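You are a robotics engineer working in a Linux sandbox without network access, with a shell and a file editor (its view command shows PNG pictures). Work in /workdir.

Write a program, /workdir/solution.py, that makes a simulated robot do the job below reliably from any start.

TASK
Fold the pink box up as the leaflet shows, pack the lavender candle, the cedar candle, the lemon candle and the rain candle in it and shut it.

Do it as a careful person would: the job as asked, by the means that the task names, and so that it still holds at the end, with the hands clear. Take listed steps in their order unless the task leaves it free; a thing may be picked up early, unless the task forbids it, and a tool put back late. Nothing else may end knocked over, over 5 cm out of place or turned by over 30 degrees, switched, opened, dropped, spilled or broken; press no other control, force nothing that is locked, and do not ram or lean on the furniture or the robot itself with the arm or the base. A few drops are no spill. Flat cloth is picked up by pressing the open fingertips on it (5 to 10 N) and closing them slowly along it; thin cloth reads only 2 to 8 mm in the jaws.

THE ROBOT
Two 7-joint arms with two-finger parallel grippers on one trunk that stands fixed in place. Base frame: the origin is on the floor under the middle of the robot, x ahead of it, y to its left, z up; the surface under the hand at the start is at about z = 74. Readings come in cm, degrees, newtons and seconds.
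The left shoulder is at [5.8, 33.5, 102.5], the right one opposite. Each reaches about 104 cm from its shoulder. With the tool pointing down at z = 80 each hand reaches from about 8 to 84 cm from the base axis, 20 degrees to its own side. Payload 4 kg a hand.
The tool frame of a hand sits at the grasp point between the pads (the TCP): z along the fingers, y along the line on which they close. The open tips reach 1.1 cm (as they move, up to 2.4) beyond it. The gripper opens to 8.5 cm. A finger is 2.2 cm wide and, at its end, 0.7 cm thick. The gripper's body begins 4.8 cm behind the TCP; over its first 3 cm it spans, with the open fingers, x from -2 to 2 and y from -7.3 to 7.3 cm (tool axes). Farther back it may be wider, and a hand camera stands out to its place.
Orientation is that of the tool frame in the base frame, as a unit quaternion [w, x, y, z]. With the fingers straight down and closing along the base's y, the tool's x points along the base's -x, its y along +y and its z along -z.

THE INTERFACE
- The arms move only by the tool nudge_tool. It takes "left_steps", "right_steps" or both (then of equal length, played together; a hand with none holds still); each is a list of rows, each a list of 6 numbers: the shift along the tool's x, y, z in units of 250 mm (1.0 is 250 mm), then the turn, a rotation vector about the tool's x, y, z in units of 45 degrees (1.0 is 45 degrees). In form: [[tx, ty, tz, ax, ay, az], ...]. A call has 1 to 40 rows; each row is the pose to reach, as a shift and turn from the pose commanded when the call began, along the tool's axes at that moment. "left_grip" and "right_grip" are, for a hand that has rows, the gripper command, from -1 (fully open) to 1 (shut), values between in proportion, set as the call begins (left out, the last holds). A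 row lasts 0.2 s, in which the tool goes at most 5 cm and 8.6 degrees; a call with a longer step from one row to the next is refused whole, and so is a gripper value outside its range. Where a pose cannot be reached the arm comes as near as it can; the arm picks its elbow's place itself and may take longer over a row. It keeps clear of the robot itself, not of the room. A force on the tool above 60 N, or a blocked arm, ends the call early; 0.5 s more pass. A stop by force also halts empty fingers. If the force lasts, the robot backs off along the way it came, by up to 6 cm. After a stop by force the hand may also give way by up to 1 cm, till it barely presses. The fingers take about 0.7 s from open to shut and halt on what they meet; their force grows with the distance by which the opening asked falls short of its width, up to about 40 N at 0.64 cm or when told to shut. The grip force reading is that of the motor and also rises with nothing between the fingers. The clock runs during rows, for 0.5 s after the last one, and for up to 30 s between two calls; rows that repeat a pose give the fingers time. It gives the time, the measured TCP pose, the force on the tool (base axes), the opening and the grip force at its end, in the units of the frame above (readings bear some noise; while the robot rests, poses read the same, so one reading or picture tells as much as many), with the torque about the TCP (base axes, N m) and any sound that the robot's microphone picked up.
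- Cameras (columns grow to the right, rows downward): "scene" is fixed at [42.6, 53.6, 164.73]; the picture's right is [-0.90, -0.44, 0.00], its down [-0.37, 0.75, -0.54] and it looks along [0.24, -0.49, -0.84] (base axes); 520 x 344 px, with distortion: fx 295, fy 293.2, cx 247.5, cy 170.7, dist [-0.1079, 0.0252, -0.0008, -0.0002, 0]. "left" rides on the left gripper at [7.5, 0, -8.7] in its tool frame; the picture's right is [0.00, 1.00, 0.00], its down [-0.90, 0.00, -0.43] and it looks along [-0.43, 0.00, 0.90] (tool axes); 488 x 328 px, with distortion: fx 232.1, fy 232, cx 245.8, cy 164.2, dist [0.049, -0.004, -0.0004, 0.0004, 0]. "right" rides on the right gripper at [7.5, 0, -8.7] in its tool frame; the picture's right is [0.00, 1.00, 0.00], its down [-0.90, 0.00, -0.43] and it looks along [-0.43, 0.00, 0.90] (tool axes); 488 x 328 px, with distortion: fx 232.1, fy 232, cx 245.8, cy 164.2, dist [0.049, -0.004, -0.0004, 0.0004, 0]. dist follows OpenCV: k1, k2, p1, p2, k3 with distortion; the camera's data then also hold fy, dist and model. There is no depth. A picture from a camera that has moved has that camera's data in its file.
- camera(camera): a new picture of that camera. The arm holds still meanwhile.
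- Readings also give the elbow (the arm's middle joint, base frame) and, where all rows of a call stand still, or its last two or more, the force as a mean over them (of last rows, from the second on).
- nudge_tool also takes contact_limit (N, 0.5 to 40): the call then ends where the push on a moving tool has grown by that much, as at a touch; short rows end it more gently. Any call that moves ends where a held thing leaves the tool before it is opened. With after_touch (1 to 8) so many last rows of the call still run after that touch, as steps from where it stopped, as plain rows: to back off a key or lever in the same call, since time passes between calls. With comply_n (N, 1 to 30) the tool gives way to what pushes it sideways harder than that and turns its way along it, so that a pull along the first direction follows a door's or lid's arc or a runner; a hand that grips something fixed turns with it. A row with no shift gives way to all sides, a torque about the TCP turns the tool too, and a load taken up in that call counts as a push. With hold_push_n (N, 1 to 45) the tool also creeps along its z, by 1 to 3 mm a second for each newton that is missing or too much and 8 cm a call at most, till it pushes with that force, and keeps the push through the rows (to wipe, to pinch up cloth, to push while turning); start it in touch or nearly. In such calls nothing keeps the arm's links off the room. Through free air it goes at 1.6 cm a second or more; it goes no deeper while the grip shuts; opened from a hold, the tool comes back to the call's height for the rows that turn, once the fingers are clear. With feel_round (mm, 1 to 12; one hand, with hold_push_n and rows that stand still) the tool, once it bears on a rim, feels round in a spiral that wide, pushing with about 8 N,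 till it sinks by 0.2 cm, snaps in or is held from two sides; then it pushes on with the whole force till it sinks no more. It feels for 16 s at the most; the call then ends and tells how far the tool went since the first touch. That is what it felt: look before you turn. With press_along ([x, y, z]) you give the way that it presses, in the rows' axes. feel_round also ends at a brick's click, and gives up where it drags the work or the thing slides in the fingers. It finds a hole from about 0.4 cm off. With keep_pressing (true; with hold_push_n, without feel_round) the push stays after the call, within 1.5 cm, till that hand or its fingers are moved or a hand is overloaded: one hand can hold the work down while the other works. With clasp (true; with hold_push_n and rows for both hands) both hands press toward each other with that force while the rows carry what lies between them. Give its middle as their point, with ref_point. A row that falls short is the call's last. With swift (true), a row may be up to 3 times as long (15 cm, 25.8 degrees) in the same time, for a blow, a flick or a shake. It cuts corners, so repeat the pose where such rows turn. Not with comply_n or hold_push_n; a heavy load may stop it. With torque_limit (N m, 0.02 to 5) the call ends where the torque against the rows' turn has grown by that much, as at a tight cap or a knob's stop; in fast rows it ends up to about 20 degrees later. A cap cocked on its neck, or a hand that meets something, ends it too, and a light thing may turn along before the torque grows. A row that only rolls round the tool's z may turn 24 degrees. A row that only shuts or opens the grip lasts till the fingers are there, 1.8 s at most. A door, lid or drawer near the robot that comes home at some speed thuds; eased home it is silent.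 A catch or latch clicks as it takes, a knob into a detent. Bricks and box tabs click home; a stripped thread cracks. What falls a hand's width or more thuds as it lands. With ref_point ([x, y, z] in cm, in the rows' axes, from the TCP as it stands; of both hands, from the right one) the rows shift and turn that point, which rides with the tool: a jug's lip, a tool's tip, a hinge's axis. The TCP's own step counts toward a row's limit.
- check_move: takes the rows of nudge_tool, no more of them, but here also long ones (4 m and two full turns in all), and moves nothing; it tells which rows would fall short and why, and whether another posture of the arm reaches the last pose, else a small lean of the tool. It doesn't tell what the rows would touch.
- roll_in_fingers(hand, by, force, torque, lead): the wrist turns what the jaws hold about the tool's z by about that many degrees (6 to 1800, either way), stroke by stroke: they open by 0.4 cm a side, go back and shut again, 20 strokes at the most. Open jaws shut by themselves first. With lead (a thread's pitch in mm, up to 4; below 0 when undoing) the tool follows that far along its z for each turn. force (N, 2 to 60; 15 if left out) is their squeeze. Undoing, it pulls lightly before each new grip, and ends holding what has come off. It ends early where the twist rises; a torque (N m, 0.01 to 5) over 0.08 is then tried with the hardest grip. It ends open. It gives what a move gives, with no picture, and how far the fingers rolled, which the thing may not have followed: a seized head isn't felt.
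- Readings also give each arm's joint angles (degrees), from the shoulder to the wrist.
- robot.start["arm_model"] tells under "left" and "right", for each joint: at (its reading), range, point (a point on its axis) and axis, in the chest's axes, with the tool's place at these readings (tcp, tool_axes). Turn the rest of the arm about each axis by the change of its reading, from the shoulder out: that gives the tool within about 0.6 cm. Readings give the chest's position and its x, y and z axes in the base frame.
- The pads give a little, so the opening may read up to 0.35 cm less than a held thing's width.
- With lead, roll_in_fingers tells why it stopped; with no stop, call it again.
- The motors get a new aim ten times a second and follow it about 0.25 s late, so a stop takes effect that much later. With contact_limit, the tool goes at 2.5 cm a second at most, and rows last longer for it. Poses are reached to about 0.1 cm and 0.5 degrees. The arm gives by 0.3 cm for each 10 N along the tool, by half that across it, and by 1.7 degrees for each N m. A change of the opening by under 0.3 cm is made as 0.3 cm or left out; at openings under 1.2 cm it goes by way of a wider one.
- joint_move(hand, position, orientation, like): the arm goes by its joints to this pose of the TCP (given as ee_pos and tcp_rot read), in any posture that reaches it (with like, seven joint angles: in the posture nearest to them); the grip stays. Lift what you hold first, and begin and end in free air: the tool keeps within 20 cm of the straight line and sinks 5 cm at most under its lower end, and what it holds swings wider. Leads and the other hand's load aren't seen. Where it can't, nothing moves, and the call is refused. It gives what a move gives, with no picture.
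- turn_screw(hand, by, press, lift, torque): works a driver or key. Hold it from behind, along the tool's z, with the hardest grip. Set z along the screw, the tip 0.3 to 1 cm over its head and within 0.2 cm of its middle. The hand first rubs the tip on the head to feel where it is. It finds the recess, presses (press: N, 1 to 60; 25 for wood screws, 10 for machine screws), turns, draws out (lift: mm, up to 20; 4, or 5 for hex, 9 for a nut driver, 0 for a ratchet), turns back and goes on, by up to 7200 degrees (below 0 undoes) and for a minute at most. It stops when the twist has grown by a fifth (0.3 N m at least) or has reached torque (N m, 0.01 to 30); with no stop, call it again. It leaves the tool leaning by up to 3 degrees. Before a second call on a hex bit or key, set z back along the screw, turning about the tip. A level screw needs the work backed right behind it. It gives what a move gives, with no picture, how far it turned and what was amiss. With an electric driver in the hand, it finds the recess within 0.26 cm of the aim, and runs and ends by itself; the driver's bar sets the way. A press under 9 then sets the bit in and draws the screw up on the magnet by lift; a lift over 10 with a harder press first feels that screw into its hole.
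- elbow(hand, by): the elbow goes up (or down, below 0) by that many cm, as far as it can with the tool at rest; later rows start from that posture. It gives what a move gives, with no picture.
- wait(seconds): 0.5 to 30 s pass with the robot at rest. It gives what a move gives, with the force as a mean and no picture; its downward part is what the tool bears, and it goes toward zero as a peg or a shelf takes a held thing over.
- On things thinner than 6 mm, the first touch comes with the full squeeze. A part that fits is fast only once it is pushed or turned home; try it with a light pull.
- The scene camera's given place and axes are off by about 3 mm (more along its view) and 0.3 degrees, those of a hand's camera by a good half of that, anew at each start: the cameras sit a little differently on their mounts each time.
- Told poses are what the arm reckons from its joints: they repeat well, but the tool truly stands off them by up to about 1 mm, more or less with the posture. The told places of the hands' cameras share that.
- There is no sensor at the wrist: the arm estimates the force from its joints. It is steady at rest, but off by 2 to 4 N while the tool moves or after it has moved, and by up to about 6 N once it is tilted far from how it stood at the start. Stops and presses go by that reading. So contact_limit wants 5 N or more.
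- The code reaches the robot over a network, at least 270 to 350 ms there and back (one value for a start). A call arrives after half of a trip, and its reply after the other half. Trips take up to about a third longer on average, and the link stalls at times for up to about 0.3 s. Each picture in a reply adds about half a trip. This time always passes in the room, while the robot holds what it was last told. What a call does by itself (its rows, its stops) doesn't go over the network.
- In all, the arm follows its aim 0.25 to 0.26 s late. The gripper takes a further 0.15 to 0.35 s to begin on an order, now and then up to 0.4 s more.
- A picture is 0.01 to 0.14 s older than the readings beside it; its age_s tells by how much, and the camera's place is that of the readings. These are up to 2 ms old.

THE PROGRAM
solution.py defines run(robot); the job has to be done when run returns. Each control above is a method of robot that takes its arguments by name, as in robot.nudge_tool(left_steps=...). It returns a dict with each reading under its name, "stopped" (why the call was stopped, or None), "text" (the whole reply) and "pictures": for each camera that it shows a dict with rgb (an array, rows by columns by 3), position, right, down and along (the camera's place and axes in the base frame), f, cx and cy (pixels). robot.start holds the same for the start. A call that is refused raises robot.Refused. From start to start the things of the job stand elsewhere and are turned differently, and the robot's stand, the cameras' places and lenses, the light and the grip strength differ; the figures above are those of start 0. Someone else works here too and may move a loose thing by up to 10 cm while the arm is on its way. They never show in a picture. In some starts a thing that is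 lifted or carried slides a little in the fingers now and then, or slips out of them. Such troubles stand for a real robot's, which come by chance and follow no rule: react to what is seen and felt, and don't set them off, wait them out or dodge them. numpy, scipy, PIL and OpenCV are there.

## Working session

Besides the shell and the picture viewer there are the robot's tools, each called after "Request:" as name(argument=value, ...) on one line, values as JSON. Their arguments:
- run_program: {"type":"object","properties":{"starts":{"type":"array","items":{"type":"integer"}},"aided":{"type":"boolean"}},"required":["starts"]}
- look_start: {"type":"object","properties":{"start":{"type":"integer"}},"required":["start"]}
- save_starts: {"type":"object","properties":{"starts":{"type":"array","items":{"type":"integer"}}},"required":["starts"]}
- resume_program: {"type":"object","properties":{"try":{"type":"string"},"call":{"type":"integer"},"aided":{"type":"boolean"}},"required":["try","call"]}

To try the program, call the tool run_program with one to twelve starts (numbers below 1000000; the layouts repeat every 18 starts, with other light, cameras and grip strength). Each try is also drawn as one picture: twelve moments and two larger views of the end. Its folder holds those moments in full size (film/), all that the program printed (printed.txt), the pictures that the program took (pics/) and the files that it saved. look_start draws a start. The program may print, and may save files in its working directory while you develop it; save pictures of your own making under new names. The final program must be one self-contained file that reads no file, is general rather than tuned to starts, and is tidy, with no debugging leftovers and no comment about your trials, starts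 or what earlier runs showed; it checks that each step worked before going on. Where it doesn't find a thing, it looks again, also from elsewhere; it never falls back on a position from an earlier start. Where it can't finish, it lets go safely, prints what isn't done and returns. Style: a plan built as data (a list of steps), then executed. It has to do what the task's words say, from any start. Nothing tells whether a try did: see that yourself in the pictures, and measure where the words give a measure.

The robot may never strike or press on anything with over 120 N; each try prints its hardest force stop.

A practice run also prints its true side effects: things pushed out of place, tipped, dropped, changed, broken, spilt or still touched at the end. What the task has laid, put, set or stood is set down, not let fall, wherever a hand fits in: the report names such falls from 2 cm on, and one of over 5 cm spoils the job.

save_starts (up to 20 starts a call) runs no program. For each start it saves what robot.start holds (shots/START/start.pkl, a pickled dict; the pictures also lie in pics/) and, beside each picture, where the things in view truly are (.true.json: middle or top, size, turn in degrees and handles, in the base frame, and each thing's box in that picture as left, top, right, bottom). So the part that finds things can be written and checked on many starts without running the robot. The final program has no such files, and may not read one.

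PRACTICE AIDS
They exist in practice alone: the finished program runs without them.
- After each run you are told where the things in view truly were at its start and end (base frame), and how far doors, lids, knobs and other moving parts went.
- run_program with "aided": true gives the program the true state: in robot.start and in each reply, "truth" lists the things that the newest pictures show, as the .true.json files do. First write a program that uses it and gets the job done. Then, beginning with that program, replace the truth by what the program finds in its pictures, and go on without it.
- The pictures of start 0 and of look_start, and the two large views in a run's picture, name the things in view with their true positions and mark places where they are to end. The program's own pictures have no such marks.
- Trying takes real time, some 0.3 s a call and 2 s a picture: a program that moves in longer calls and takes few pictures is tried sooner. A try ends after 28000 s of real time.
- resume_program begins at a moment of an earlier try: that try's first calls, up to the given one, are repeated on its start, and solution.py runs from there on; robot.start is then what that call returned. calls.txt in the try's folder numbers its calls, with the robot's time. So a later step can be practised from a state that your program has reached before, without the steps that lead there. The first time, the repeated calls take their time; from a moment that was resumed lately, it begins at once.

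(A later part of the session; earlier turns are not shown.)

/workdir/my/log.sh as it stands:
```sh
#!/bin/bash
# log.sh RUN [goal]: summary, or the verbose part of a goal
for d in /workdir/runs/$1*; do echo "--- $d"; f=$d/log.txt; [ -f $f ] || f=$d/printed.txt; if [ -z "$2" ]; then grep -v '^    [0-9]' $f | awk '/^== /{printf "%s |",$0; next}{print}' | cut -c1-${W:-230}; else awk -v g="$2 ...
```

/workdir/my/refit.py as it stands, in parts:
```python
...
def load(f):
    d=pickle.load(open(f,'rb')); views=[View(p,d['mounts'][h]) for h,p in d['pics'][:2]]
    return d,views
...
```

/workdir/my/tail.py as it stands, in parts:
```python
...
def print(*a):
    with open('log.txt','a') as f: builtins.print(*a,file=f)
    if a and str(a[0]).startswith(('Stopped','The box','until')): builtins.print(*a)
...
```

View /workdir/runs/047_start34/film.png

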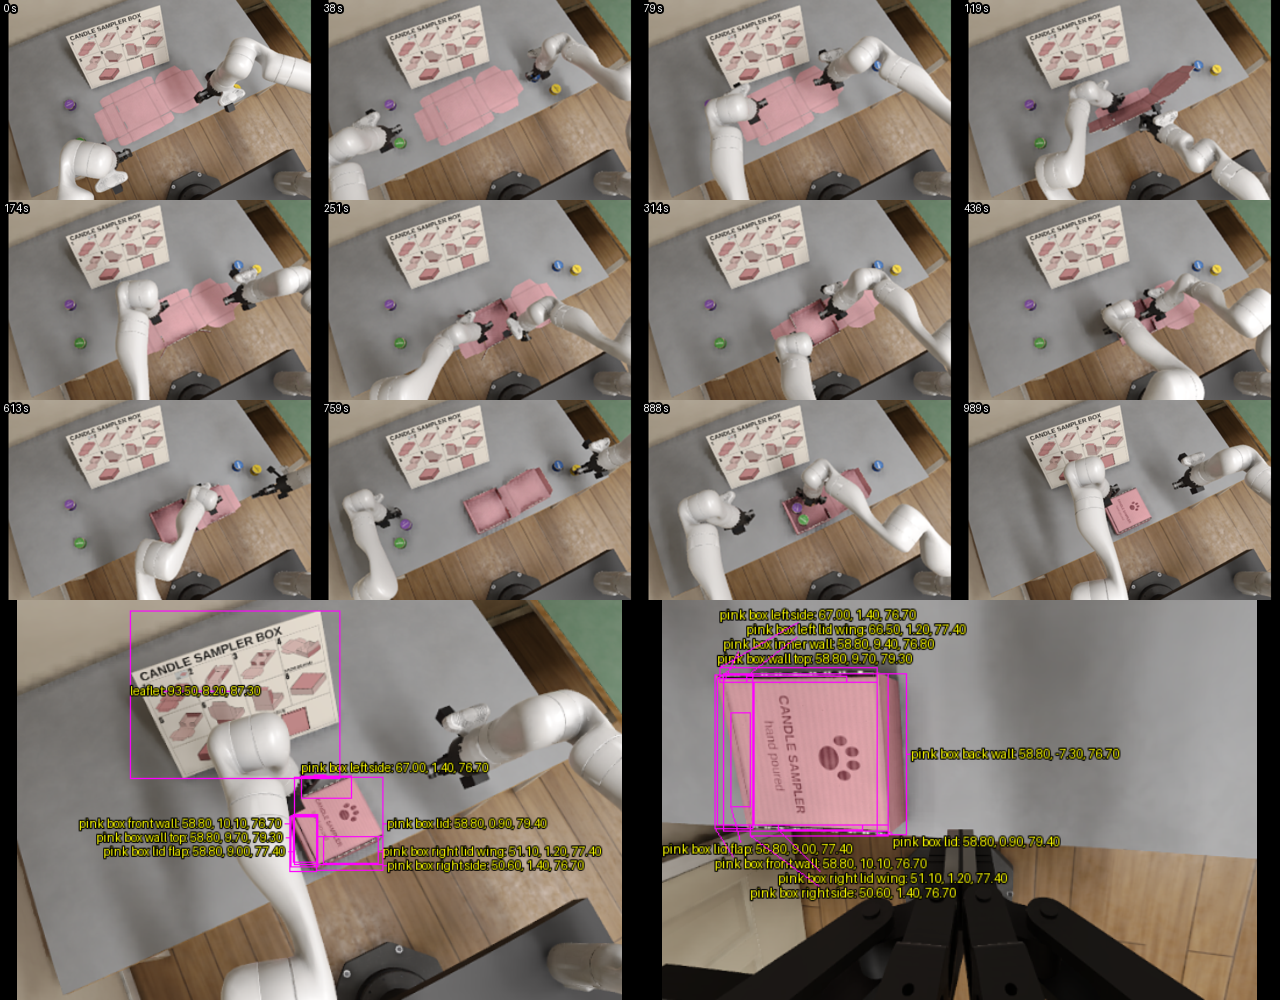

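```bash
cd /workdir; ls my; ls pics; W=200 bash my/log.sh 047_start34; W=200 bash my/log.sh 047_start29
```

```text
build.py
e1.py
e10.py
e11.py
e12.py
e13.py
e14.py
e15.py
e16.py
e17.py
e18.py
e19.py
e2.py
e20.py
e3.py
e4.py
e5.py
e6.py
e7.py
e8.py
e9.py
kin.py
l003.png
l006.png
l008.png
l011.png
l013.png
last.sh
lib0.py
log.sh
mont.py
pics.py
proj.py
refit.py
sc0.png
sc1.png
sc2.png
tail.py
tr.py
truth.py
v.sh
v1.py
v2.py
v3.py
v4.py
v5.py
v6.py
v7.py
x1.py
z.png
z1.png
z2.png
--- /workdir/runs/047_start34
== 0 find the blank, the candles and the edge of the table |  #6 t12 look x1 r0.85 cpu0.4 E40 F1/3 (66.0 13.9 2.6) err(-0.13 0.25 0.0)  
  #15 t24 look x1 r0.85 cpu0.4 E39 F2/2 (66.0 13.7 2.6) in 17.1/19.0 err(-0.08 0.10 0.0)  
edge [ 4.84086373e+01 -9.55836766e-04] mounts {'left': [0.11, 0.01, 0.22, -0.01, 0.0, -0.09], 'right': [0.13, -0.09, 0.01, -0.03, 0.05, 0.1]} {'cedar': [61.9, 43.8], 'lavender': [81.3, 42.1], 'rain': 
== 15 move the candles out of the way |  #30 t51 look x1 r0.86 cpu0.4 E44 F2/3 (66.0 13.7 2.6) in 17.1/19.0 err(-0.08 0.09 0.0)  
== 30 move the candles out of the way |  #45 t79 look x1 r0.86 cpu0.3 E44 F2/4 (66.0 13.7 2.6) in 17.1/19.0 err(-0.08 0.07 0.0)  
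== 45 drag the blank to the edge |  #53 t99 look x1 r0.84 cpu0.4 E29 F11/9 (52.9 1.0 -1.0) in 4.7/3.9 err(-0.08 0.11 0.1)  
== 53 kink the far side |  #64 t133 look x1 r0.83 cpu0.5 E31 F22/5 (53.0 0.9 -0.6) in 4.7/4.2 err(-0.09 0.12 0.1) FS=22/21  !R4:7
== 64 drag the blank to the edge |  #71 t145 look x1 r0.84 cpu0.4 E29 F10/13 (51.9 0.8 -0.3) in 3.6/3.3 err(-0.07 0.09 -0.1)  
== 71 fold up the near side |  #82 t174 look x1 r0.91 cpu2.3 E37 F19/21 (52.5 0.8 2.0) in 3.7/5.2 err(-0.10 0.09 -0.1) NS=85/84 NFE=-35/-35 NBE=-35/-35  !R4:7
== 82 drag the blank to the edge |  #89 t188 look x1 r0.90 cpu0.4 E29 F12/12 (52.0 0.7 -0.2) in 3.7/3.5 err(-0.09 0.09 0.1)  
== 89 fold up the far side |  #99 t214 look x1 r0.95 cpu2.4 E30 F20/20 (51.6 0.9 3.2) in 2.5/4.9 err(-0.09 0.10 0.2) FS=83/83 FFE=-35/-34 FBE=-33/-34 
== 99 turn in the back ears |  #119 t268 look x1 r0.94 cpu1.7 E36 F19/4 (51.6 0.8 3.4) in 2.5/5.1 err(-0.08 0.07 0.1) NBE=89/89 FBE=88/88 
== 119 turn in the front ears |  #139 t319 look x1 r0.91 cpu1.9 E29 F2/18 (51.7 0.9 3.7) in 2.5/5.3 err(-0.07 0.09 0.1) NFE=89/88 FFE=89/88 
== 139 drag the blank to the edge |  #146 t332 look x1 r0.92 cpu0.4 E29 F12/11 (52.5 0.8 -1.2) in 4.3/3.4 err(-0.07 0.07 0.0)  
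== 146 crease the inner wall |  #167 t377 look x1 r0.93 cpu0.5 E55 F6/18 (52.6 0.8 -1.2) in 4.5/3.5 err(-0.07 0.09 0.1) WT=50/53 IW=21/17 
== 167 lift the front wall |  #182 t408 look x1 r0.91 cpu0.5 E55 F5/16 (52.7 0.8 -1.1) in 4.5/3.6 err(-0.06 0.10 -0.1) FW=33/34 IW=22/17 
== 182 roll the front wall over the ears |   >> 192 nudge_tool ['stopped in row 3 (left hand): the held thing left the tool']
  #205 t454 look x1 r0.92 cpu1.7 E34 F7/20 (52.8 0.9 -1.3) in 4.6/3.6 err(-0.06 0.12 -0.1) FW=90/90 WT=75/76 IW=102/103 NS=89/89 NFE=86/90 FS=89/88 FFE=84/90 
== 205 press the tabs home |   >> 207 nudge_tool ['heard: click, click']
  #211 t465 look x1 r0.92 cpu0.5 E15 F23/3 (52.8 0.9 -1.2) in 4.6/3.6 err(-0.04 0.08 -0.0) WT=91/85 IW=91/94 NFE=85/90 FFE=83/90 
== 211 kink the far wing |  #222 t501 look x1 r0.93 cpu0.6 E32 F3/17 (53.4 1.1 -2.3) in 5.5/3.7 err(-0.05 0.08 -0.0) WT=91/85 NFE=85/90 FG=20/22 FFE=86/90 
== 222 drag the blank to the edge |  #229 t514 look x1 r0.93 cpu0.4 E32 F12/13 (52.4 0.9 -0.7) in 4.1/3.5 err(-0.06 0.13 0.0) WT=91/85 NFE=84/90 FFE=86/90 
== 229 fold up the near wing |  #239 t541 look x1 r0.93 cpu0.6 E33 F5/20 (53.1 0.9 -1.9) in 5.1/3.6 err(-0.03 0.11 -0.2) WT=91/85 NG=92/90 NFE=85/90 
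== 239 drag the blank to the edge |  #246 t553 look x1 r0.93 cpu0.4 E33 F11/15 (52.8 0.9 -1.4) in 4.7/3.6 err(-0.08 0.12 -0.0) WT=91/85 NFE=85/90 
== 246 fold up the far wing |  #256 t580 look x1 r0.92 cpu0.6 E32 F16/4 (52.9 0.8 -1.9) in 4.9/3.5 err(-0.08 0.09 0.0) WT=91/85 NFE=85/90 FG=92/91 
== 256 drag the blank to the edge |  #263 t592 look x1 r0.92 cpu0.4 E33 F10/14 (52.7 0.8 -0.8) in 4.4/3.8 err(-0.08 0.09 -0.2) WT=91/85 NFE=86/90 
== 263 drag the blank to the edge |  #270 t604 look x1 r0.93 cpu0.4 E33 F11/12 (52.4 0.8 -0.5) in 4.1/3.7 err(-0.08 0.09 -0.1) WT=91/85 NFE=85/90 
== 270 crease the flap |  #280 t629 look x1 r0.92 cpu0.6 E33 F11/4 (52.4 0.8 -0.4) in 4.1/3.8 err(-0.05 0.12 -0.0) WT=92/85 FLAP=56/56 NFE=84/90 
== 280 raise the back wall |  #293 t669 look x1 r0.92 cpu0.8 E33 F17/10 (52.8 0.9 3.4) in 3.7/6.2 err(-0.09 0.06 -0.2) WT=91/85 BW=30/32 NFE=84/90 FFE=85/90  !R4:5
== 293 push the tray back onto the table |  #301 t685 look x1 r0.90 cpu0.5 E31 F2/2 (58.8 0.9 0.0) in 10.4/10.4 err(-0.04 0.13 -0.2) WT=91/85 BW=27/28 NFE=85/90 
== 301 pack the lavender candle |  #315 t714 look x1 r0.91 cpu0.5 E46 F3/3 (58.8 0.9 0.1) in 10.4/10.4 err(-0.06 0.11 -0.1) WT=91/85 NFE=85/90 
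== 315 pack the lavender candle |   >> 323 nudge_tool ['stopped in row 6 (left hand): the held thing left the tool']
pack the lavender candle: stopped in row 6 (left hand): the held thing left the tool; the commanded pose is now the measured one
  #330 t742 look x1 r0.91 cpu0.5 E44 F3/3 (58.8 0.9 0.1) in 10.4/10.4 err(-0.05 0.10 -0.1) WT=91/85 NFE=84/90 FFE=86/90 lav~7.7
== 330 pack the lavender candle |pack the lavender candle: the lavender candle is not in the jaws
  #346 t773 look x1 r0.91 cpu0.4 E45 F2/3 (58.8 0.9 0.1) in 10.4/10.4 err(-0.07 0.12 -0.1) WT=91/85 NFE=86/90 lav~7.9
== 346 pack the lavender candle |pack the lavender candle: the lavender candle was not where it had been
  #363 t801 look x1 r0.91 cpu0.4 E45 F3/4 (58.8 0.9 0.1) in 10.4/10.4 err(-0.06 0.12 -0.1) WT=91/85 NFE=84/90 FFE=86/90 
== 363 pack the lavender candle |  #378 t833 look x1 r0.91 cpu0.4 E44 F4/2 (58.7 1.2 0.7) in 10.1/10.7 err(-0.08 0.13 -0.1) WT=92/85 NFE=84/90 FFE=86/90 
== 378 pack the cedar candle |  #395 t868 look x1 r0.91 cpu0.4 E48 F4/3 (58.8 1.5 0.2) in 10.3/10.4 err(-0.06 0.13 0.0) WT=92/85 NFE=85/90 FFE=86/90 
== 395 pack the lemon candle |  #409 t902 look x1 r0.90 cpu0.4 E38 F2/3 (58.8 1.4 0.2) in 10.3/10.4 err(-0.06 0.09 -0.0) WT=92/85 NFE=86/90 
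== 409 pack the rain candle |  #423 t935 look x1 r0.90 cpu0.4 E38 F2/3 (58.8 1.4 0.2) in 10.3/10.4 err(-0.07 0.08 0.0) WT=91/85 NFE=86/90 FFE=86/90 
== 423 shut the lid |  #444 t988 look x1 r0.96 cpu3.1 E50 F4/4 (58.8 1.5 0.1) in 10.4/10.4 err(-0.02 0.10 0.1) WT=91/85 BW=89/90 LID=92/90 FLAP=105/90 NFE=86/90 FFE=86/90 
The box is folded, packed and shut. 444 987.8
--- /workdir/runs/047_start29
== 0 find the blank, the candles and the edge of the table |  #6 t11 look x1 r0.82 cpu0.4 E34 F2/3 (65.4 2.8 -8.9) err(0.03 0.22 0.0)  
  #15 t22 look x1 r0.87 cpu0.4 E37 F2/3 (65.4 2.8 -8.9) in 13.8/6.9 err(-0.01 0.21 -0.0)  
edge [ 5.34598757e+01 -1.91941128e-03] mounts {'left': [-0.03, 0.12, 0.34, -0.15, 0.13, -0.12], 'right': [0.15, -0.04, -0.12, -0.07, -0.26, 0.06]} {'rain': [72.1, -34.8], 'cedar': [68.5, 40.9], 'lemon
== 15 move the candles out of the way |  #28 t44 look x1 r0.87 cpu0.4 E37 F1/4 (65.4 2.8 -8.9) in 13.8/6.9 err(0.01 0.21 -0.0)  
== 28 move the candles out of the way |  #41 t68 look x1 r0.86 cpu0.4 E33 F5/2 (65.4 2.8 -8.9) in 13.8/6.9 err(0.01 0.21 -0.0)  
== 41 drag the blank to the edge |  #48 t81 look x1 r0.84 cpu0.4 E27 F11/11 (57.5 0.8 -1.9) in 4.4/2.9 err(0.00 0.21 -0.0)  
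== 48 drag the blank to the edge |  #55 t91 look x1 r0.86 cpu0.4 E27 F10/13 (57.4 0.8 0.6) in 3.8/4.2 err(0.00 0.20 0.3)  
== 55 kink the far side |  #66 t123 look x1 r0.86 cpu0.5 E28 F18/4 (57.7 0.5 2.3) in 3.7/5.4 err(0.03 0.23 0.2) FS=22/20  !R4:7
== 66 drag the blank to the edge |  #73 t133 look x1 r0.84 cpu0.4 E27 F11/13 (56.9 0.4 0.1) in 3.4/3.4 err(0.02 0.21 0.1)  
== 73 fold up the near side |  #84 t161 look x1 r0.91 cpu2.2 E34 F20/20 (57.3 0.3 1.8) in 3.5/4.8 err(0.02 0.18 0.1) NS=83/83 NFE=-32/-32 NBE=-32/-32  !R4:9
== 84 drag the blank to the edge |  #91 t175 look x1 r0.91 cpu0.4 E27 F11/10 (57.3 0.3 0.4) in 3.7/4.0 err(0.03 0.19 0.1)  
== 91 fold up the far side |  #101 t200 look x1 r0.96 cpu2.4 E28 F22/18 (56.7 0.5 4.6) in 2.3/5.7 err(0.02 0.20 0.2) FS=82/81 FFE=-33/-31 FBE=-31/-31 
== 101 drag the blank to the edge |  #108 t213 look x1 r0.95 cpu0.4 E27 F13/10 (57.5 0.4 -0.5) in 4.2/3.7 err(0.02 0.21 0.2)  
== 108 fold up the far side |  #118 t237 look x1 r0.94 cpu2.2 E27 F15/17 (57.5 0.4 -0.3) in 4.2/3.8 err(0.01 0.18 0.2) FS=89/89 FFE=-39/-38 FBE=-37/-38 
== 118 turn in the back ears |  #138 t287 look x1 r0.93 cpu1.9 E34 F18/3 (57.6 0.4 -0.2) in 4.2/4.0 err(0.05 0.20 0.1) NBE=89/88 FS=85/85 FBE=90/90 
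== 138 turn in the front ears |  #158 t338 look x1 r0.93 cpu1.7 E28 F2/18 (57.7 0.5 0.1) in 4.2/4.2 err(0.02 0.19 0.2) NFE=90/89 FFE=92/91 
== 158 crease the inner wall |  #178 t380 look x1 r0.93 cpu0.5 E53 F6/16 (57.8 0.5 0.1) in 4.4/4.4 err(-0.00 0.19 0.1) WT=50/55 IW=21/14 
== 178 lift the front wall |  #192 t409 look x1 r0.91 cpu0.6 E50 F5/16 (57.9 0.5 0.2) in 4.4/4.5 err(0.03 0.18 0.0) FW=31/32 WT=50/55 IW=21/14 
== 192 roll the front wall over the ears |   >> 200 nudge_tool ['stopped in row 4 (left hand): the held thing left the tool']
  #213 t452 look x1 r0.94 cpu1.7 E37 F10/16 (57.9 0.7 0.5) in 4.4/4.7 err(0.01 0.25 -0.0) FW=90/90 WT=75/79 IW=102/100 NS=89/89 NFE=85/90 FS=91/90 
== 213 press the tabs home |   >> 215 nudge_tool ['heard: click, click']
  #219 t462 look x1 r0.94 cpu0.5 E17 F22/2 (57.9 0.7 0.5) in 4.4/4.7 err(0.01 0.18 -0.0) WT=90/86 IW=87/93 NFE=85/90 
== 219 kink the far wing |  #230 t498 look x1 r0.93 cpu0.6 E29 F2/16 (58.2 0.7 0.6) in 4.6/5.0 err(0.04 0.20 0.3) WT=90/86 IW=87/93 NFE=84/90 FG=22/22 
== 230 drag the blank to the edge |  #237 t510 look x1 r0.93 cpu0.4 E29 F12/11 (56.8 0.7 -0.1) in 3.4/3.3 err(0.03 0.18 -0.1) WT=90/86 IW=87/93 NFE=84/90 
== 237 fold up the near wing |  #247 t537 look x1 r0.93 cpu0.6 E30 F3/17 (57.6 0.7 -1.4) in 4.5/3.4 err(0.02 0.19 -0.0) WT=90/86 IW=87/93 NG=88/87 NFE=85/90 
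== 247 fold up the near wing |  #257 t562 look x1 r0.93 cpu0.6 E31 F3/16 (57.8 0.7 -1.6) in 4.7/3.4 err(0.06 0.17 0.1) WT=90/86 IW=87/93 NG=95/94 NFE=86/90 
== 257 fold up the far wing |  #267 t586 look x1 r0.92 cpu0.6 E31 F16/4 (58.0 0.6 -2.4) in 5.1/3.2 err(0.04 0.19 0.2) WT=90/86 IW=87/93 NFE=85/90 FG=91/90 
== 267 drag the blank to the edge |  #274 t597 look x1 r0.93 cpu0.4 E31 F10/13 (57.4 0.6 0.3) in 3.9/4.1 err(0.04 0.19 -0.4) WT=90/86 IW=87/93 NFE=85/90 
== 274 crease the flap |  #284 t623 look x1 r0.93 cpu0.6 E31 F15/3 (57.4 0.6 0.4) in 3.9/4.2 err(0.01 0.16 0.1) WT=90/86 IW=87/93 FLAP=56/54 NFE=86/90 
== 284 raise the back wall |  #297 t661 look x1 r0.93 cpu0.8 E31 F20/5 (57.8 0.6 3.7) in 3.6/6.3 err(0.01 0.14 -0.2) WT=90/86 IW=87/93 BW=30/31 NFE=85/90  !R4:8
== 297 push the tray back onto the table |  #305 t678 look x1 r0.93 cpu0.5 E31 F2/3 (63.9 0.5 0.2) in 10.4/10.5 err(0.02 0.19 -0.1) WT=90/86 IW=88/93 BW=26/28 NFE=86/90 
== 305 pack the lavender candle |  #319 t706 look x1 r0.93 cpu0.4 E37 F3/3 (63.8 0.8 0.8) in 10.2/10.7 err(0.04 0.17 0.1) WT=90/86 IW=88/93 NFE=86/90 
== 319 pack the cedar candle |  #334 t735 look x1 r0.93 cpu0.4 E45 F3/3 (63.8 1.3 -0.0) in 10.4/10.3 err(0.01 0.20 -0.0) WT=90/86 IW=88/93 NFE=86/90 
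== 334 pack the lemon candle |pack the lemon candle: the lemon candle is not in the jaws
  #346 t756 look x1 r0.92 cpu0.4 E42 F1/4 (63.8 1.3 -0.0) in 10.4/10.3 err(0.01 0.20 -0.0) WT=90/86 IW=88/93 NFE=86/90 lem~7.0
== 346 pack the lemon candle |  #362 t784 look x1 r0.92 cpu0.4 E42 F2/3 (63.8 1.3 -0.0) in 10.4/10.3 err(0.00 0.19 -0.0) WT=90/86 IW=88/93 
== 362 pack the lemon candle |  #376 t814 look x1 r0.92 cpu0.4 E42 F1/5 (63.8 1.3 -0.0) in 10.4/10.3 err(0.02 0.18 -0.0) WT=90/86 IW=88/93 NFE=86/90 
== 376 pack the rain candle |  #390 t844 look x1 r0.92 cpu0.4 E42 F2/4 (63.8 1.3 -0.0) in 10.4/10.3 err(0.01 0.17 -0.0) WT=90/86 IW=88/93 NFE=86/90 
== 390 shut the lid |  #411 t897 look x1 r0.97 cpu3.0 E52 F5/4 (63.8 1.5 0.1) in 10.4/10.4 err(0.05 0.22 0.1) WT=90/86 IW=88/93 BW=86/88 LID=93/92 FLAP=90/88 
The box is folded, packed and shut. 411 896.9
```

```bash
cd /workdir; ls runs/047_start34 | head -50; ls runs/047_start34/pics | tail -40 | tr '\n' ' '; sed -n 300,365p runs/047_start34/calls.txt | cut -c1-200; cat my/mont.py
```

```text
calls.txt
film
film.png
log.txt
look_0006.pkl
look_0015.pkl
look_0030.pkl
look_0045.pkl
look_0053.pkl
look_0064.pkl
look_0071.pkl
look_0082.pkl
look_0089.pkl
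look_0099.pkl
look_0119.pkl
look_0139.pkl
look_0146.pkl
look_0167.pkl
look_0182.pkl
look_0205.pkl
look_0211.pkl
look_0222.pkl
look_0229.pkl
look_0239.pkl
look_0246.pkl
look_0256.pkl
look_0263.pkl
look_0270.pkl
look_0280.pkl
look_0293.pkl
look_0301.pkl
look_0315.pkl
look_0330.pkl
look_0346.pkl
look_0363.pkl
look_0378.pkl
look_0395.pkl
look_0409.pkl
look_0423.pkl
look_0444.pkl
pics
printed.txt
solution.py
states.txt
404_left.json 404_left.png 405_right.json 405_right.png 407_left.json 407_left.png 408_right.json 408_right.png 413_left.json 413_left.png 414_right.json 414_right.png 417_left.json 417_left.png 428_left.json 428_left.png 429_right.json 429_right.png 433_left.json 433_left.png 446_left.json 446_left.png 447_right.json 447_right.png 449_right.json 449_right.png 461_left.json 461_left.png 462_right.json 462_right.png 464_right.json 464_right.png 475_left.json 475_left.png 476_right.json 476_right.png 498_left.json 498_left.png 499_right.json 499_right.png 300 685.6 s camera
301 686.2 s camera
302 689.2 s nudge_tool
303 691.8 s nudge_tool
304 692.1 s camera
305 693.5 s nudge_tool
306 696.2 s nudge_tool
307 698.9 s nudge_tool
308 701.2 s nudge_tool
309 703.2 s nudge_tool
310 705.0 s nudge_tool
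311 707.2 s nudge_tool
312 710.8 s nudge_tool
313 713.7 s nudge_tool
314 714.1 s camera
315 714.7 s camera
316 718.2 s nudge_tool
317 719.5 s nudge_tool
318 722.2 s nudge_tool
319 722.6 s camera
320 724.0 s nudge_tool
321 726.7 s nudge_tool
322 729.9 s nudge_tool
323 731.9 s nudge_tool
324 733.8 s nudge_tool
325 735.5 s nudge_tool
326 737.4 s nudge_tool
327 739.9 s nudge_tool
328 742.0 s nudge_tool
329 742.4 s camera
330 742.9 s camera
331 745.8 s nudge_tool
332 748.4 s nudge_tool
333 748.8 s camera
334 751.6 s nudge_tool
335 754.5 s nudge_tool
336 754.9 s camera
337 756.3 s nudge_tool
338 759.0 s nudge_tool
339 761.7 s nudge_tool
340 763.6 s nudge_tool
341 765.4 s nudge_tool
342 768.2 s nudge_tool
343 771.1 s nudge_tool
344 773.4 s nudge_tool
345 773.9 s camera
346 774.4 s camera
347 777.2 s nudge_tool
348 779.2 s nudge_tool
349 781.1 s nudge_tool
350 781.5 s camera
351 784.2 s nudge_tool
352 786.6 s nudge_tool
353 789.9 s nudge_tool
354 790.2 s camera
355 790.8 s camera
356 793.4 s nudge_tool
357 793.8 s camera
358 794.4 s camera
359 796.3 s nudge_tool
360 798.0 s nudge_tool
361 800.9 s nudge_tool
362 801.3 s camera
363 802.0 s camera
364 805.0 s nudge_tool
365 806.9 s nudge_tool
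import sys
from PIL import Image, ImageDraw
fs=[f for f in sys.argv[1:] if not f.startswith('s=')]; sc=float(([f[2:] for f in sys.argv if f.startswith('s=')] or [1])[0])
w,h=int(490*sc),int(330*sc); n=max(1,1500//w)
W=Image.new('RGB',(w*min(n,len(fs)),h*((len(fs)+n-1)//n)))
for i,f in enumerate(fs):
    im=Image.open(f); im=im.resize((w,h),Image.LANCZOS); ImageDraw.Draw(im).text((3,3),f[-28:],fill=(255,255,0)); W.paste(im,(i%n*w,i//n*h))
W.save('/workdir/my/z.png')
```

```bash
cd /workdir; ls runs/047_start34/pics | grep png | tr '\n' ' '; python3 - <<'E'
import pickle
for n in (315,330,346,363):
    d=pickle.load(open(f'runs/047_start34/look_{n:04d}.pkl','rb'))
    print(n,d['truth'].get('lavender candle'))
E
grep -o '"lavender": [^]]*]' runs/047_start34/states.txt | tail -9
```

```text
000_left.png 000_right.png 000_scene.png 006_left.png 008_right.png 010_left.png 011_right.png 014_left.png 015_right.png 018_left.png 019_right.png 024_right.png 037_left.png 038_right.png 043_right.png 056_left.png 057_right.png 067_left.png 068_right.png 082_left.png 083_right.png 091_left.png 092_right.png 105_left.png 106_right.png 113_left.png 114_right.png 125_left.png 126_right.png 149_left.png 150_right.png 172_left.png 173_right.png 180_left.png 181_right.png 203_left.png 204_right.png 219_left.png 220_right.png 244_left.png 245_right.png 251_left.png 252_right.png 263_left.png 264_right.png 270_left.png 271_right.png 281_left.png 282_right.png 289_left.png 290_right.png 299_left.png 301_right.png 307_left.png 308_right.png 314_left.png 315_right.png 325_left.png 326_right.png 339_left.png 340_right.png 348_left.png 349_right.png 352_left.png 362_left.png 363_right.png 368_left.png 378_left.png 379_right.png 382_left.png 385_left.png 395_left.png 396_right.png 400_left.png 404_left.png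 405_right.png 407_left.png 408_right.png 413_left.png 414_right.png 417_left.png 428_left.png 429_right.png 433_left.png 446_left.png 447_right.png 449_right.png 461_left.png 462_right.png 464_right.png 475_left.png 476_right.png 498_left.png 499_right.png 315 {'name': 'lavender candle', 'centre': [74.0, 42.7, 75.7], 'size': [5.1, 5.1, 3.4], 'yaw': 92.0, 'tilt': 0, 'foot_top_z': [74.0, 77.4]}
330 {'name': 'lavender candle', 'centre': [74.3, 44.4, 75.7], 'size': [5.1, 5.1, 3.4], 'yaw': 104.0, 'tilt': 0, 'foot_top_z': [74.0, 77.4]}
346 {'name': 'lavender candle', 'centre': [69.0, 38.4, 75.7], 'size': [5.1, 5.1, 3.4], 'yaw': 102.0, 'tilt': 0, 'foot_top_z': [74.0, 77.4]}
363 {'name': 'lavender candle', 'centre': [69.0, 38.4, 75.7], 'size': [5.1, 5.1, 3.4], 'yaw': 102.0, 'tilt': 0, 'foot_top_z': [74.0, 77.4]}
"lavender": [81.31972820913349, 42.08127124444349, 74.0]
"lavender": [73.90863727230683, 42.5, 74.0]
"lavender": [72.2, 36.94, 74.0]
"lavender": [74.15101745586996, 44.44934542967999, 74.0]
"lavender": [68.96293471342977, 38.397412549220796, 74.0]
"lavender": [61.753925225469665, 4.404997596191468, 74.0]
"lavender": [61.87481785216624, 4.637205109113232, 74.0]
"lavender": [61.85965252425875, 4.601130347375499, 74.0]
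"lavender": [61.86820843943166, 4.612990478219763, 74.0]
```

```bash
cd /workdir/runs/047_start34/pics; python3 /workdir/my/mont.py 368_left.png 378_left.png 382_left.png 385_left.png 395_left.png 400_left.png
```

```text
(no output)
```

View /workdir/my/z.png

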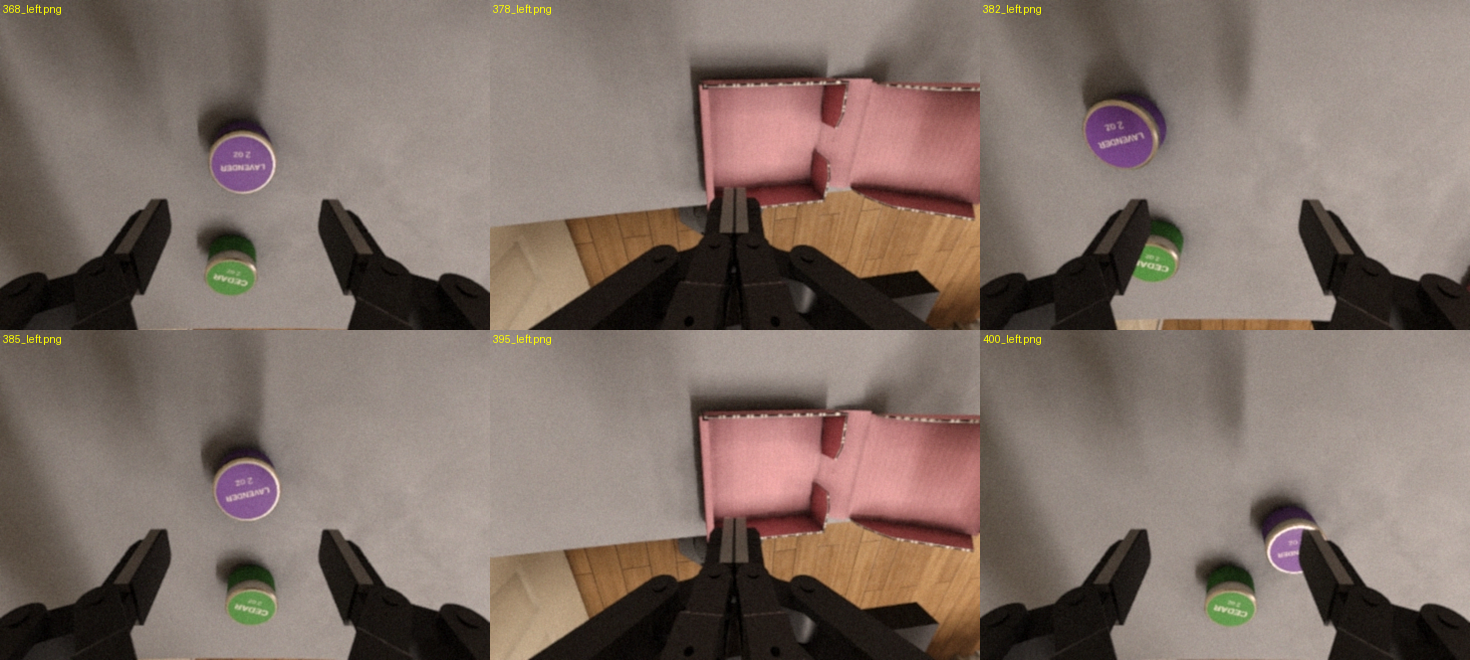

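```bash
cd /workdir; ls -la my/*.png; ls runs | head -20; python3 -c "
from PIL import Image
for f in ['l003','l006','l008','l011','l013','z1','z2']:
    print(f,Image.open('my/'+f+'.png').size)"
```

```text
-rw-r--r-- 1 agent agent 1058183 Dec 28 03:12 my/l003.png
-rw-r--r-- 1 agent agent 1060959 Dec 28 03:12 my/l006.png
-rw-r--r-- 1 agent agent 1069775 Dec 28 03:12 my/l008.png
-rw-r--r-- 1 agent agent 1021677 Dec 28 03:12 my/l011.png
-rw-r--r-- 1 agent agent 1020398 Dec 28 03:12 my/l013.png
-rw-r--r-- 1 agent agent 1524619 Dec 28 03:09 my/sc0.png
-rw-r--r-- 1 agent agent 1398228 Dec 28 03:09 my/sc1.png
-rw-r--r-- 1 agent agent 1505779 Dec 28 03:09 my/sc2.png
-rw-r--r-- 1 agent agent 1338383 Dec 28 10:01 my/z.png
-rw-r--r-- 1 agent agent 1216274 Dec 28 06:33 my/z1.png
-rw-r--r-- 1 agent agent 1212909 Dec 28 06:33 my/z2.png
002_start0
003_start0
004_start0
005_start0
006_start0
007_start0
008_start0
009_start0
010_start0
011_start0
012_start0
013_start0
014_start0
015_start0
016_start0
017_start0
018_start0
019_start0
020_start0
021_start0
l003 (1464, 984)
l006 (1464, 984)
l008 (1464, 984)
l011 (1464, 984)
l013 (1464, 984)
z1 (976, 1312)
z2 (976, 1312)
```

View /workdir/my/l003.png

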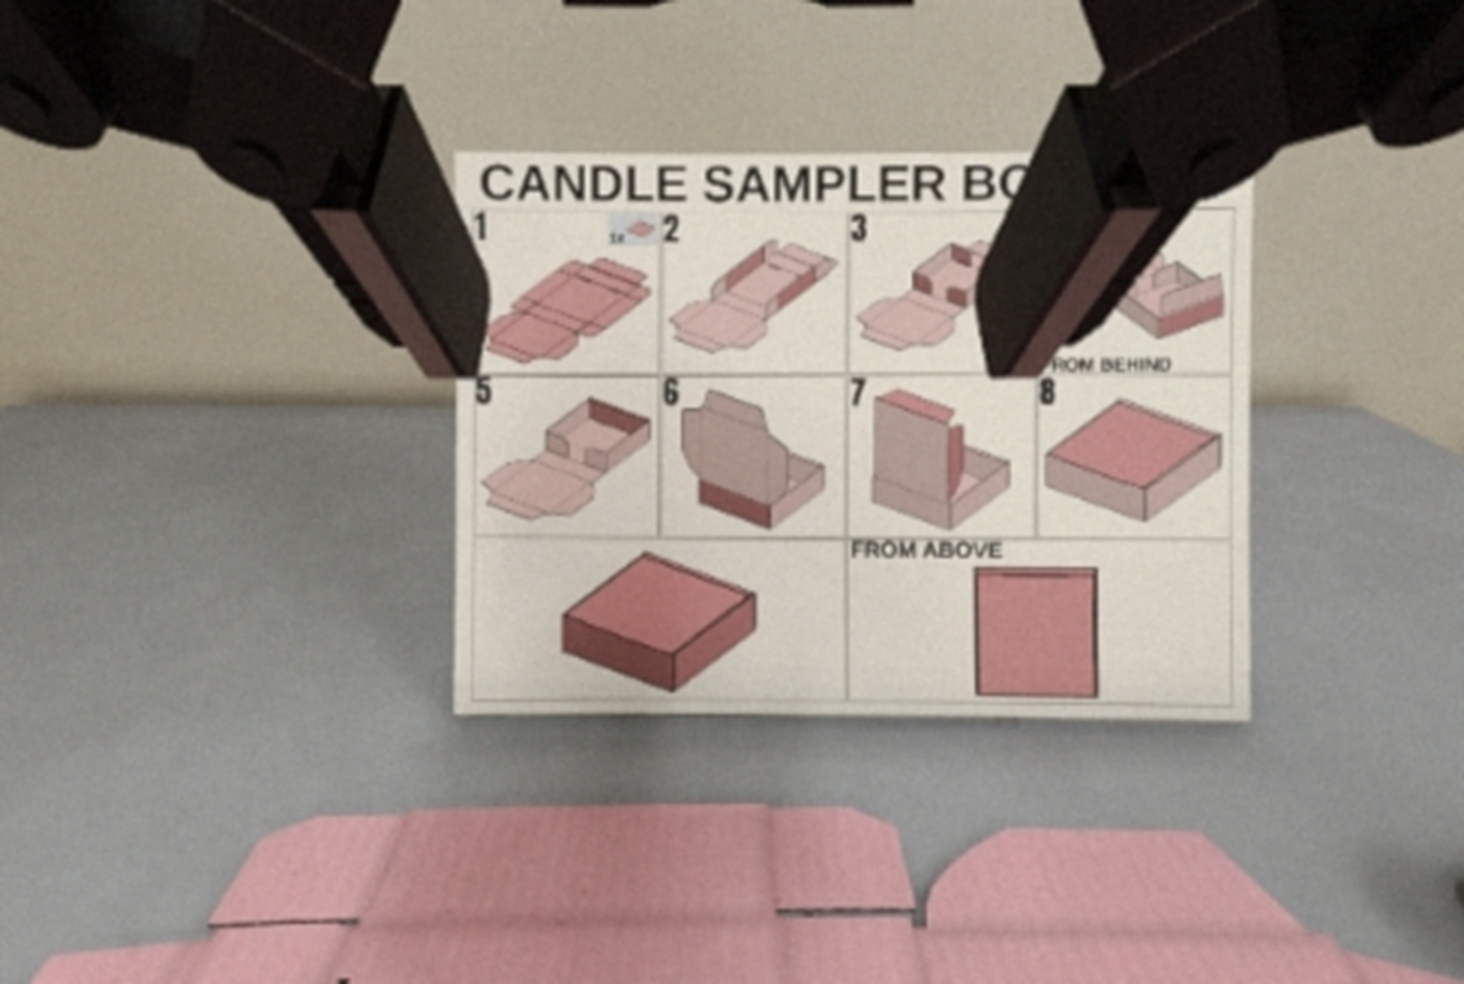

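```bash
cd /workdir; cp -r src my/src_v1; sed -n 296,342p src/4_job.py; cat my/x1.py; cat my/v.sh; cat my/kin.py | head -60
```

```text
        self.hold('right', (0, -4), tool(y=-30), ready=outer(20, 10, 50))
        hands.move({'left': [outer(19, 2, 50), outer(17, 1.6, 50)]}, grips={'left': 4.5})
        hands.move({'left': [outer(14.5, 1.6, 50), outer(12, 3, 50), outer(9.1, 3.9, 50), outer(9.05, 3.8, 5), outer(9.2, 3.8, -10)]},
                   pace=0.7, spin=4)
        for width, z, lean in ((3.9, 3.0, -8), (3.2, 2.2, -5), (2.3, 1.6, -2), (1.2, 1.8, 0)):
            hands.move({'left': [outer(9 - 0.04 * lean, z, lean, width)] * 4}, grips={'left': width})
        for _ in range(4):
            hands.move({'left': [outer(9, 1.4, 0, 2.6)] * 4}, grips={'left': 2.6})
            hands.move({'left': [outer(9, 1.5, 0, 1.3)] * 4 + [outer(8.9, 1.7, 0, 0.9)] * 3}, grips={'left': 0.4})
            if hands.width('left') < 1.1:
                break
        hands.grip('left', 3)
        hands.lift('left', 9)
        hands.lift('right', 11)

    def lock_front_wall(self):
        """Press on top of the doubled wall until both its tabs have clicked into their slots."""
        hands, box = self.hands, self.box
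        for x in (0, -4, 4):
            above = fingertip(box, (x, 8.2, 6.3), tool())
            hands.move({'left': [shifted(above, 4 * Z), above]})
            hands.move({'left': [shifted(above, -2.1 * Z)]}, pace=0.2)
            hands.lift('left', 6)
            if self.tabs_home(0):
                break

    def tabs_home(self, lenient):
        return self.hands.sounds.count('click') >= 2 - lenient

    def rolled_over(self, lenient):
        box = self.box
        return box['front wall'] > 83 and box['front wall'] + box['wall top'] + box['inner wall'] > 260 - 3 * lenient

    def fold_flap(self):
        """Crease the flap only lightly: its spring against the front wall is what keeps the lid shut."""
        box, lean = self.box, tool(x=-8, y=-45)
        x = -self.inset(-33) - 1.6
        top = self.peak('flap', 100, 53, 125)
        stroke = [behind_panel(box, (x, -30.1), -Y, 4.35, a, lean, 1.3) for a in np.linspace(-10, top, 12)]
        beside = shifted(stroke[0], -3 * box.axes[:, 1])
        self.crease('left', (0, -21), tool(y=22), [shifted(beside, 12 * Z), beside], stroke,
                    stroke[:3:-1] + [fingertip(box, (x, -38, z), lean) for z in (3, 11)])

    def fold_back_wall(self):
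        """Raise the back wall, with the lid on it, from beneath its overhanging end."""
        hands, box = self.hands, self.box
        lean = tool(x=-40, y=8, roll=180)
def experiment(job):
    self=job
    hands, box = self.hands, self.box
    def corner(y, z):
        return fingertip(box, (0, y, z), tool(y=45), 0, 0.72)
    def straddle(wall, lean, back=0.0):
        along, face = Z * sin(wall) - Y * cos(wall), Y * sin(wall) + Z * cos(wall)
        point = np.array([0, -8.65 - back, CARD / 2]) + 3.95 * along - CARD / 2 * face
        return fingertip(box, point, tool(y=-lean), OPEN, OPEN / 2)
    hands.move({'left': [corner(13, 12)], 'right': [fingertip(box, (0, -38, 22), tool(y=-40), OPEN)]}, grips={'right': OPEN})
    hands.move({'left': [corner(11, 4.4)], 'right': [fingertip(box, (0, -36, 10), tool(y=-70), OPEN), straddle(45, 70, 22)]})
    hands.move({'left': [corner(8.6, 4.4)]}, pace=0.7)
    hands.move({'right': [straddle(45, 70)]}, pace=1.5)
    for w,l in ((58,70),(70,70),(80,66),(88,62),(89,58),(90,54),(90,50)):
        try: hands.move({'right': [straddle(w,l)]}, pace=0.7, spin=3)
        except Trouble as t: print(t); break
        if np.linalg.norm(hands.force('right'))>25: break
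    hands.look('left'); hands.look('right'); hands.robot.camera(camera='scene')
#!/bin/bash
# v.sh RUN L|R : compact verbose log of one hand
f=$(ls -d /workdir/runs/$1* | head -1)/log.txt
if [ "$2" = L ]; then sed -E 's/ R\[[^]]*\]F\[[^]]*\]w[0-9.]*//' $f; elif [ "$2" = R ]; then sed -E 's/ L\[[^]]*\]F\[[^]]*\]w[0-9.]*//' $f; else cat $f; fi | sed -E "s/(${X:-NBE|FBE})=-?[0-9]* ?//g; s/^ +//; s/ nudge//" | tail -n +${S:-1} | cut -c1-${W:-170}
import numpy as np, pickle, sys
sys.path.insert(0,'/workdir/my')
from lib0 import *
S0=pickle.load(open('/workdir/shots/0/start.pkl','rb'))
CH=np.array([0,0,102.48])
def rod(a,t):
    K=np.array([[0,-a[2],a[1]],[a[2],0,-a[0]],[-a[1],a[0],0]]); return np.eye(3)+np.sin(t)*K+(1-np.cos(t))*K@K
class Kin:
    def __init__(s,h):
        m=S0['arm_model'][h]; s.at=np.radians(m['at']); s.rg=np.radians(m['range']); s.pt=np.array(m['point'])+CH
        s.ax=np.array([unit(a) for a in m['axis']]); s.tcp=np.array(m['tcp'])+CH; s.R=np.array(m['tool_axes']).T; s.h=h
    def fk(s,q):
        R=np.eye(3); t=np.zeros(3); P=[];Ax=[]
        for i in range(7):
            P.append(R@s.pt[i]+t); Ax.append(R@s.ax[i])
            Q=rod(s.ax[i],q[i]-s.at[i]); t=t+R@(s.pt[i]-Q@s.pt[i]); R=R@Q
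        return R@s.tcp+t,R@s.R,np.array(P),np.array(Ax)
    def ik(s,p,R,q,it=40,pull=0.0):
        q=q.copy()
        for k in range(it):
            t,Q,P,Ax=s.fk(q)
            e=np.r_[(p-t)/30,Rot.from_matrix(R@Q.T).as_rotvec()]
            if np.linalg.norm(e)<1e-4 and (k>3 or not pull): break
            J=np.vstack([np.cross(Ax,t-P).T/30,Ax.T])
            free=np.ones(7)
            for _ in range(2):
                Jf=J*free; Ji=Jf.T@np.linalg.inv(Jf@Jf.T+1e-3*np.eye(6)); dq=Ji@e
                if pull and k<4:
                    m=(q-s.rg.mean(1))/(np.diff(s.rg,axis=1)[:,0]/2); g=-pull*m**7
                    dq+=(np.eye(7)-Ji@Jf)@(g*free)
                hit=((q+dq<s.rg[:,0])|(q+dq>s.rg[:,1]))&(free>0)
                if not hit.any(): break
                free[hit]=0
            dq*=min(1,0.3/(np.abs(dq).max()+1e-9)); q=np.clip(q+dq,s.rg[:,0],s.rg[:,1])
        t,Q,P,Ax=s.fk(q)
        return q,np.linalg.norm(p-t),np.degrees(Rot.from_matrix(R@Q.T).magnitude())
    def follow(s,ways,q=None):
        q=s.at.copy() if q is None else q; out=[]
        p,R=s.fk(q)[:2]
        for w,W in ways:
            w=np.asarray(w,float); rv=Rot.from_matrix(R.T@W).as_rotvec(); n=int(max(np.linalg.norm(w-p)/3,np.linalg.norm(rv)/0.12))+1
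            for i in range(1,n+1): q,e,a=s.ik(p+(w-p)*i/n,R@Rot.from_rotvec(rv*i/n).as_matrix(),q,10,0.1)
            out.append((q.copy(),e,a)); p,R=w,W
        return out
K={h:Kin(h) for h in ('left','right')}
if __name__=='__main__':
    for h,q in (('right',[38.0,73.8,-59.7,130.5,119.8,116.8,-175.0]),('left',[-21.7,68.8,-50.6,83.1,24.1,28.6,158.6])):
        t,R,P,Ax=K[h].fk(np.radians(q)); print(t.round(1),R.round(2),P.round(1))
```

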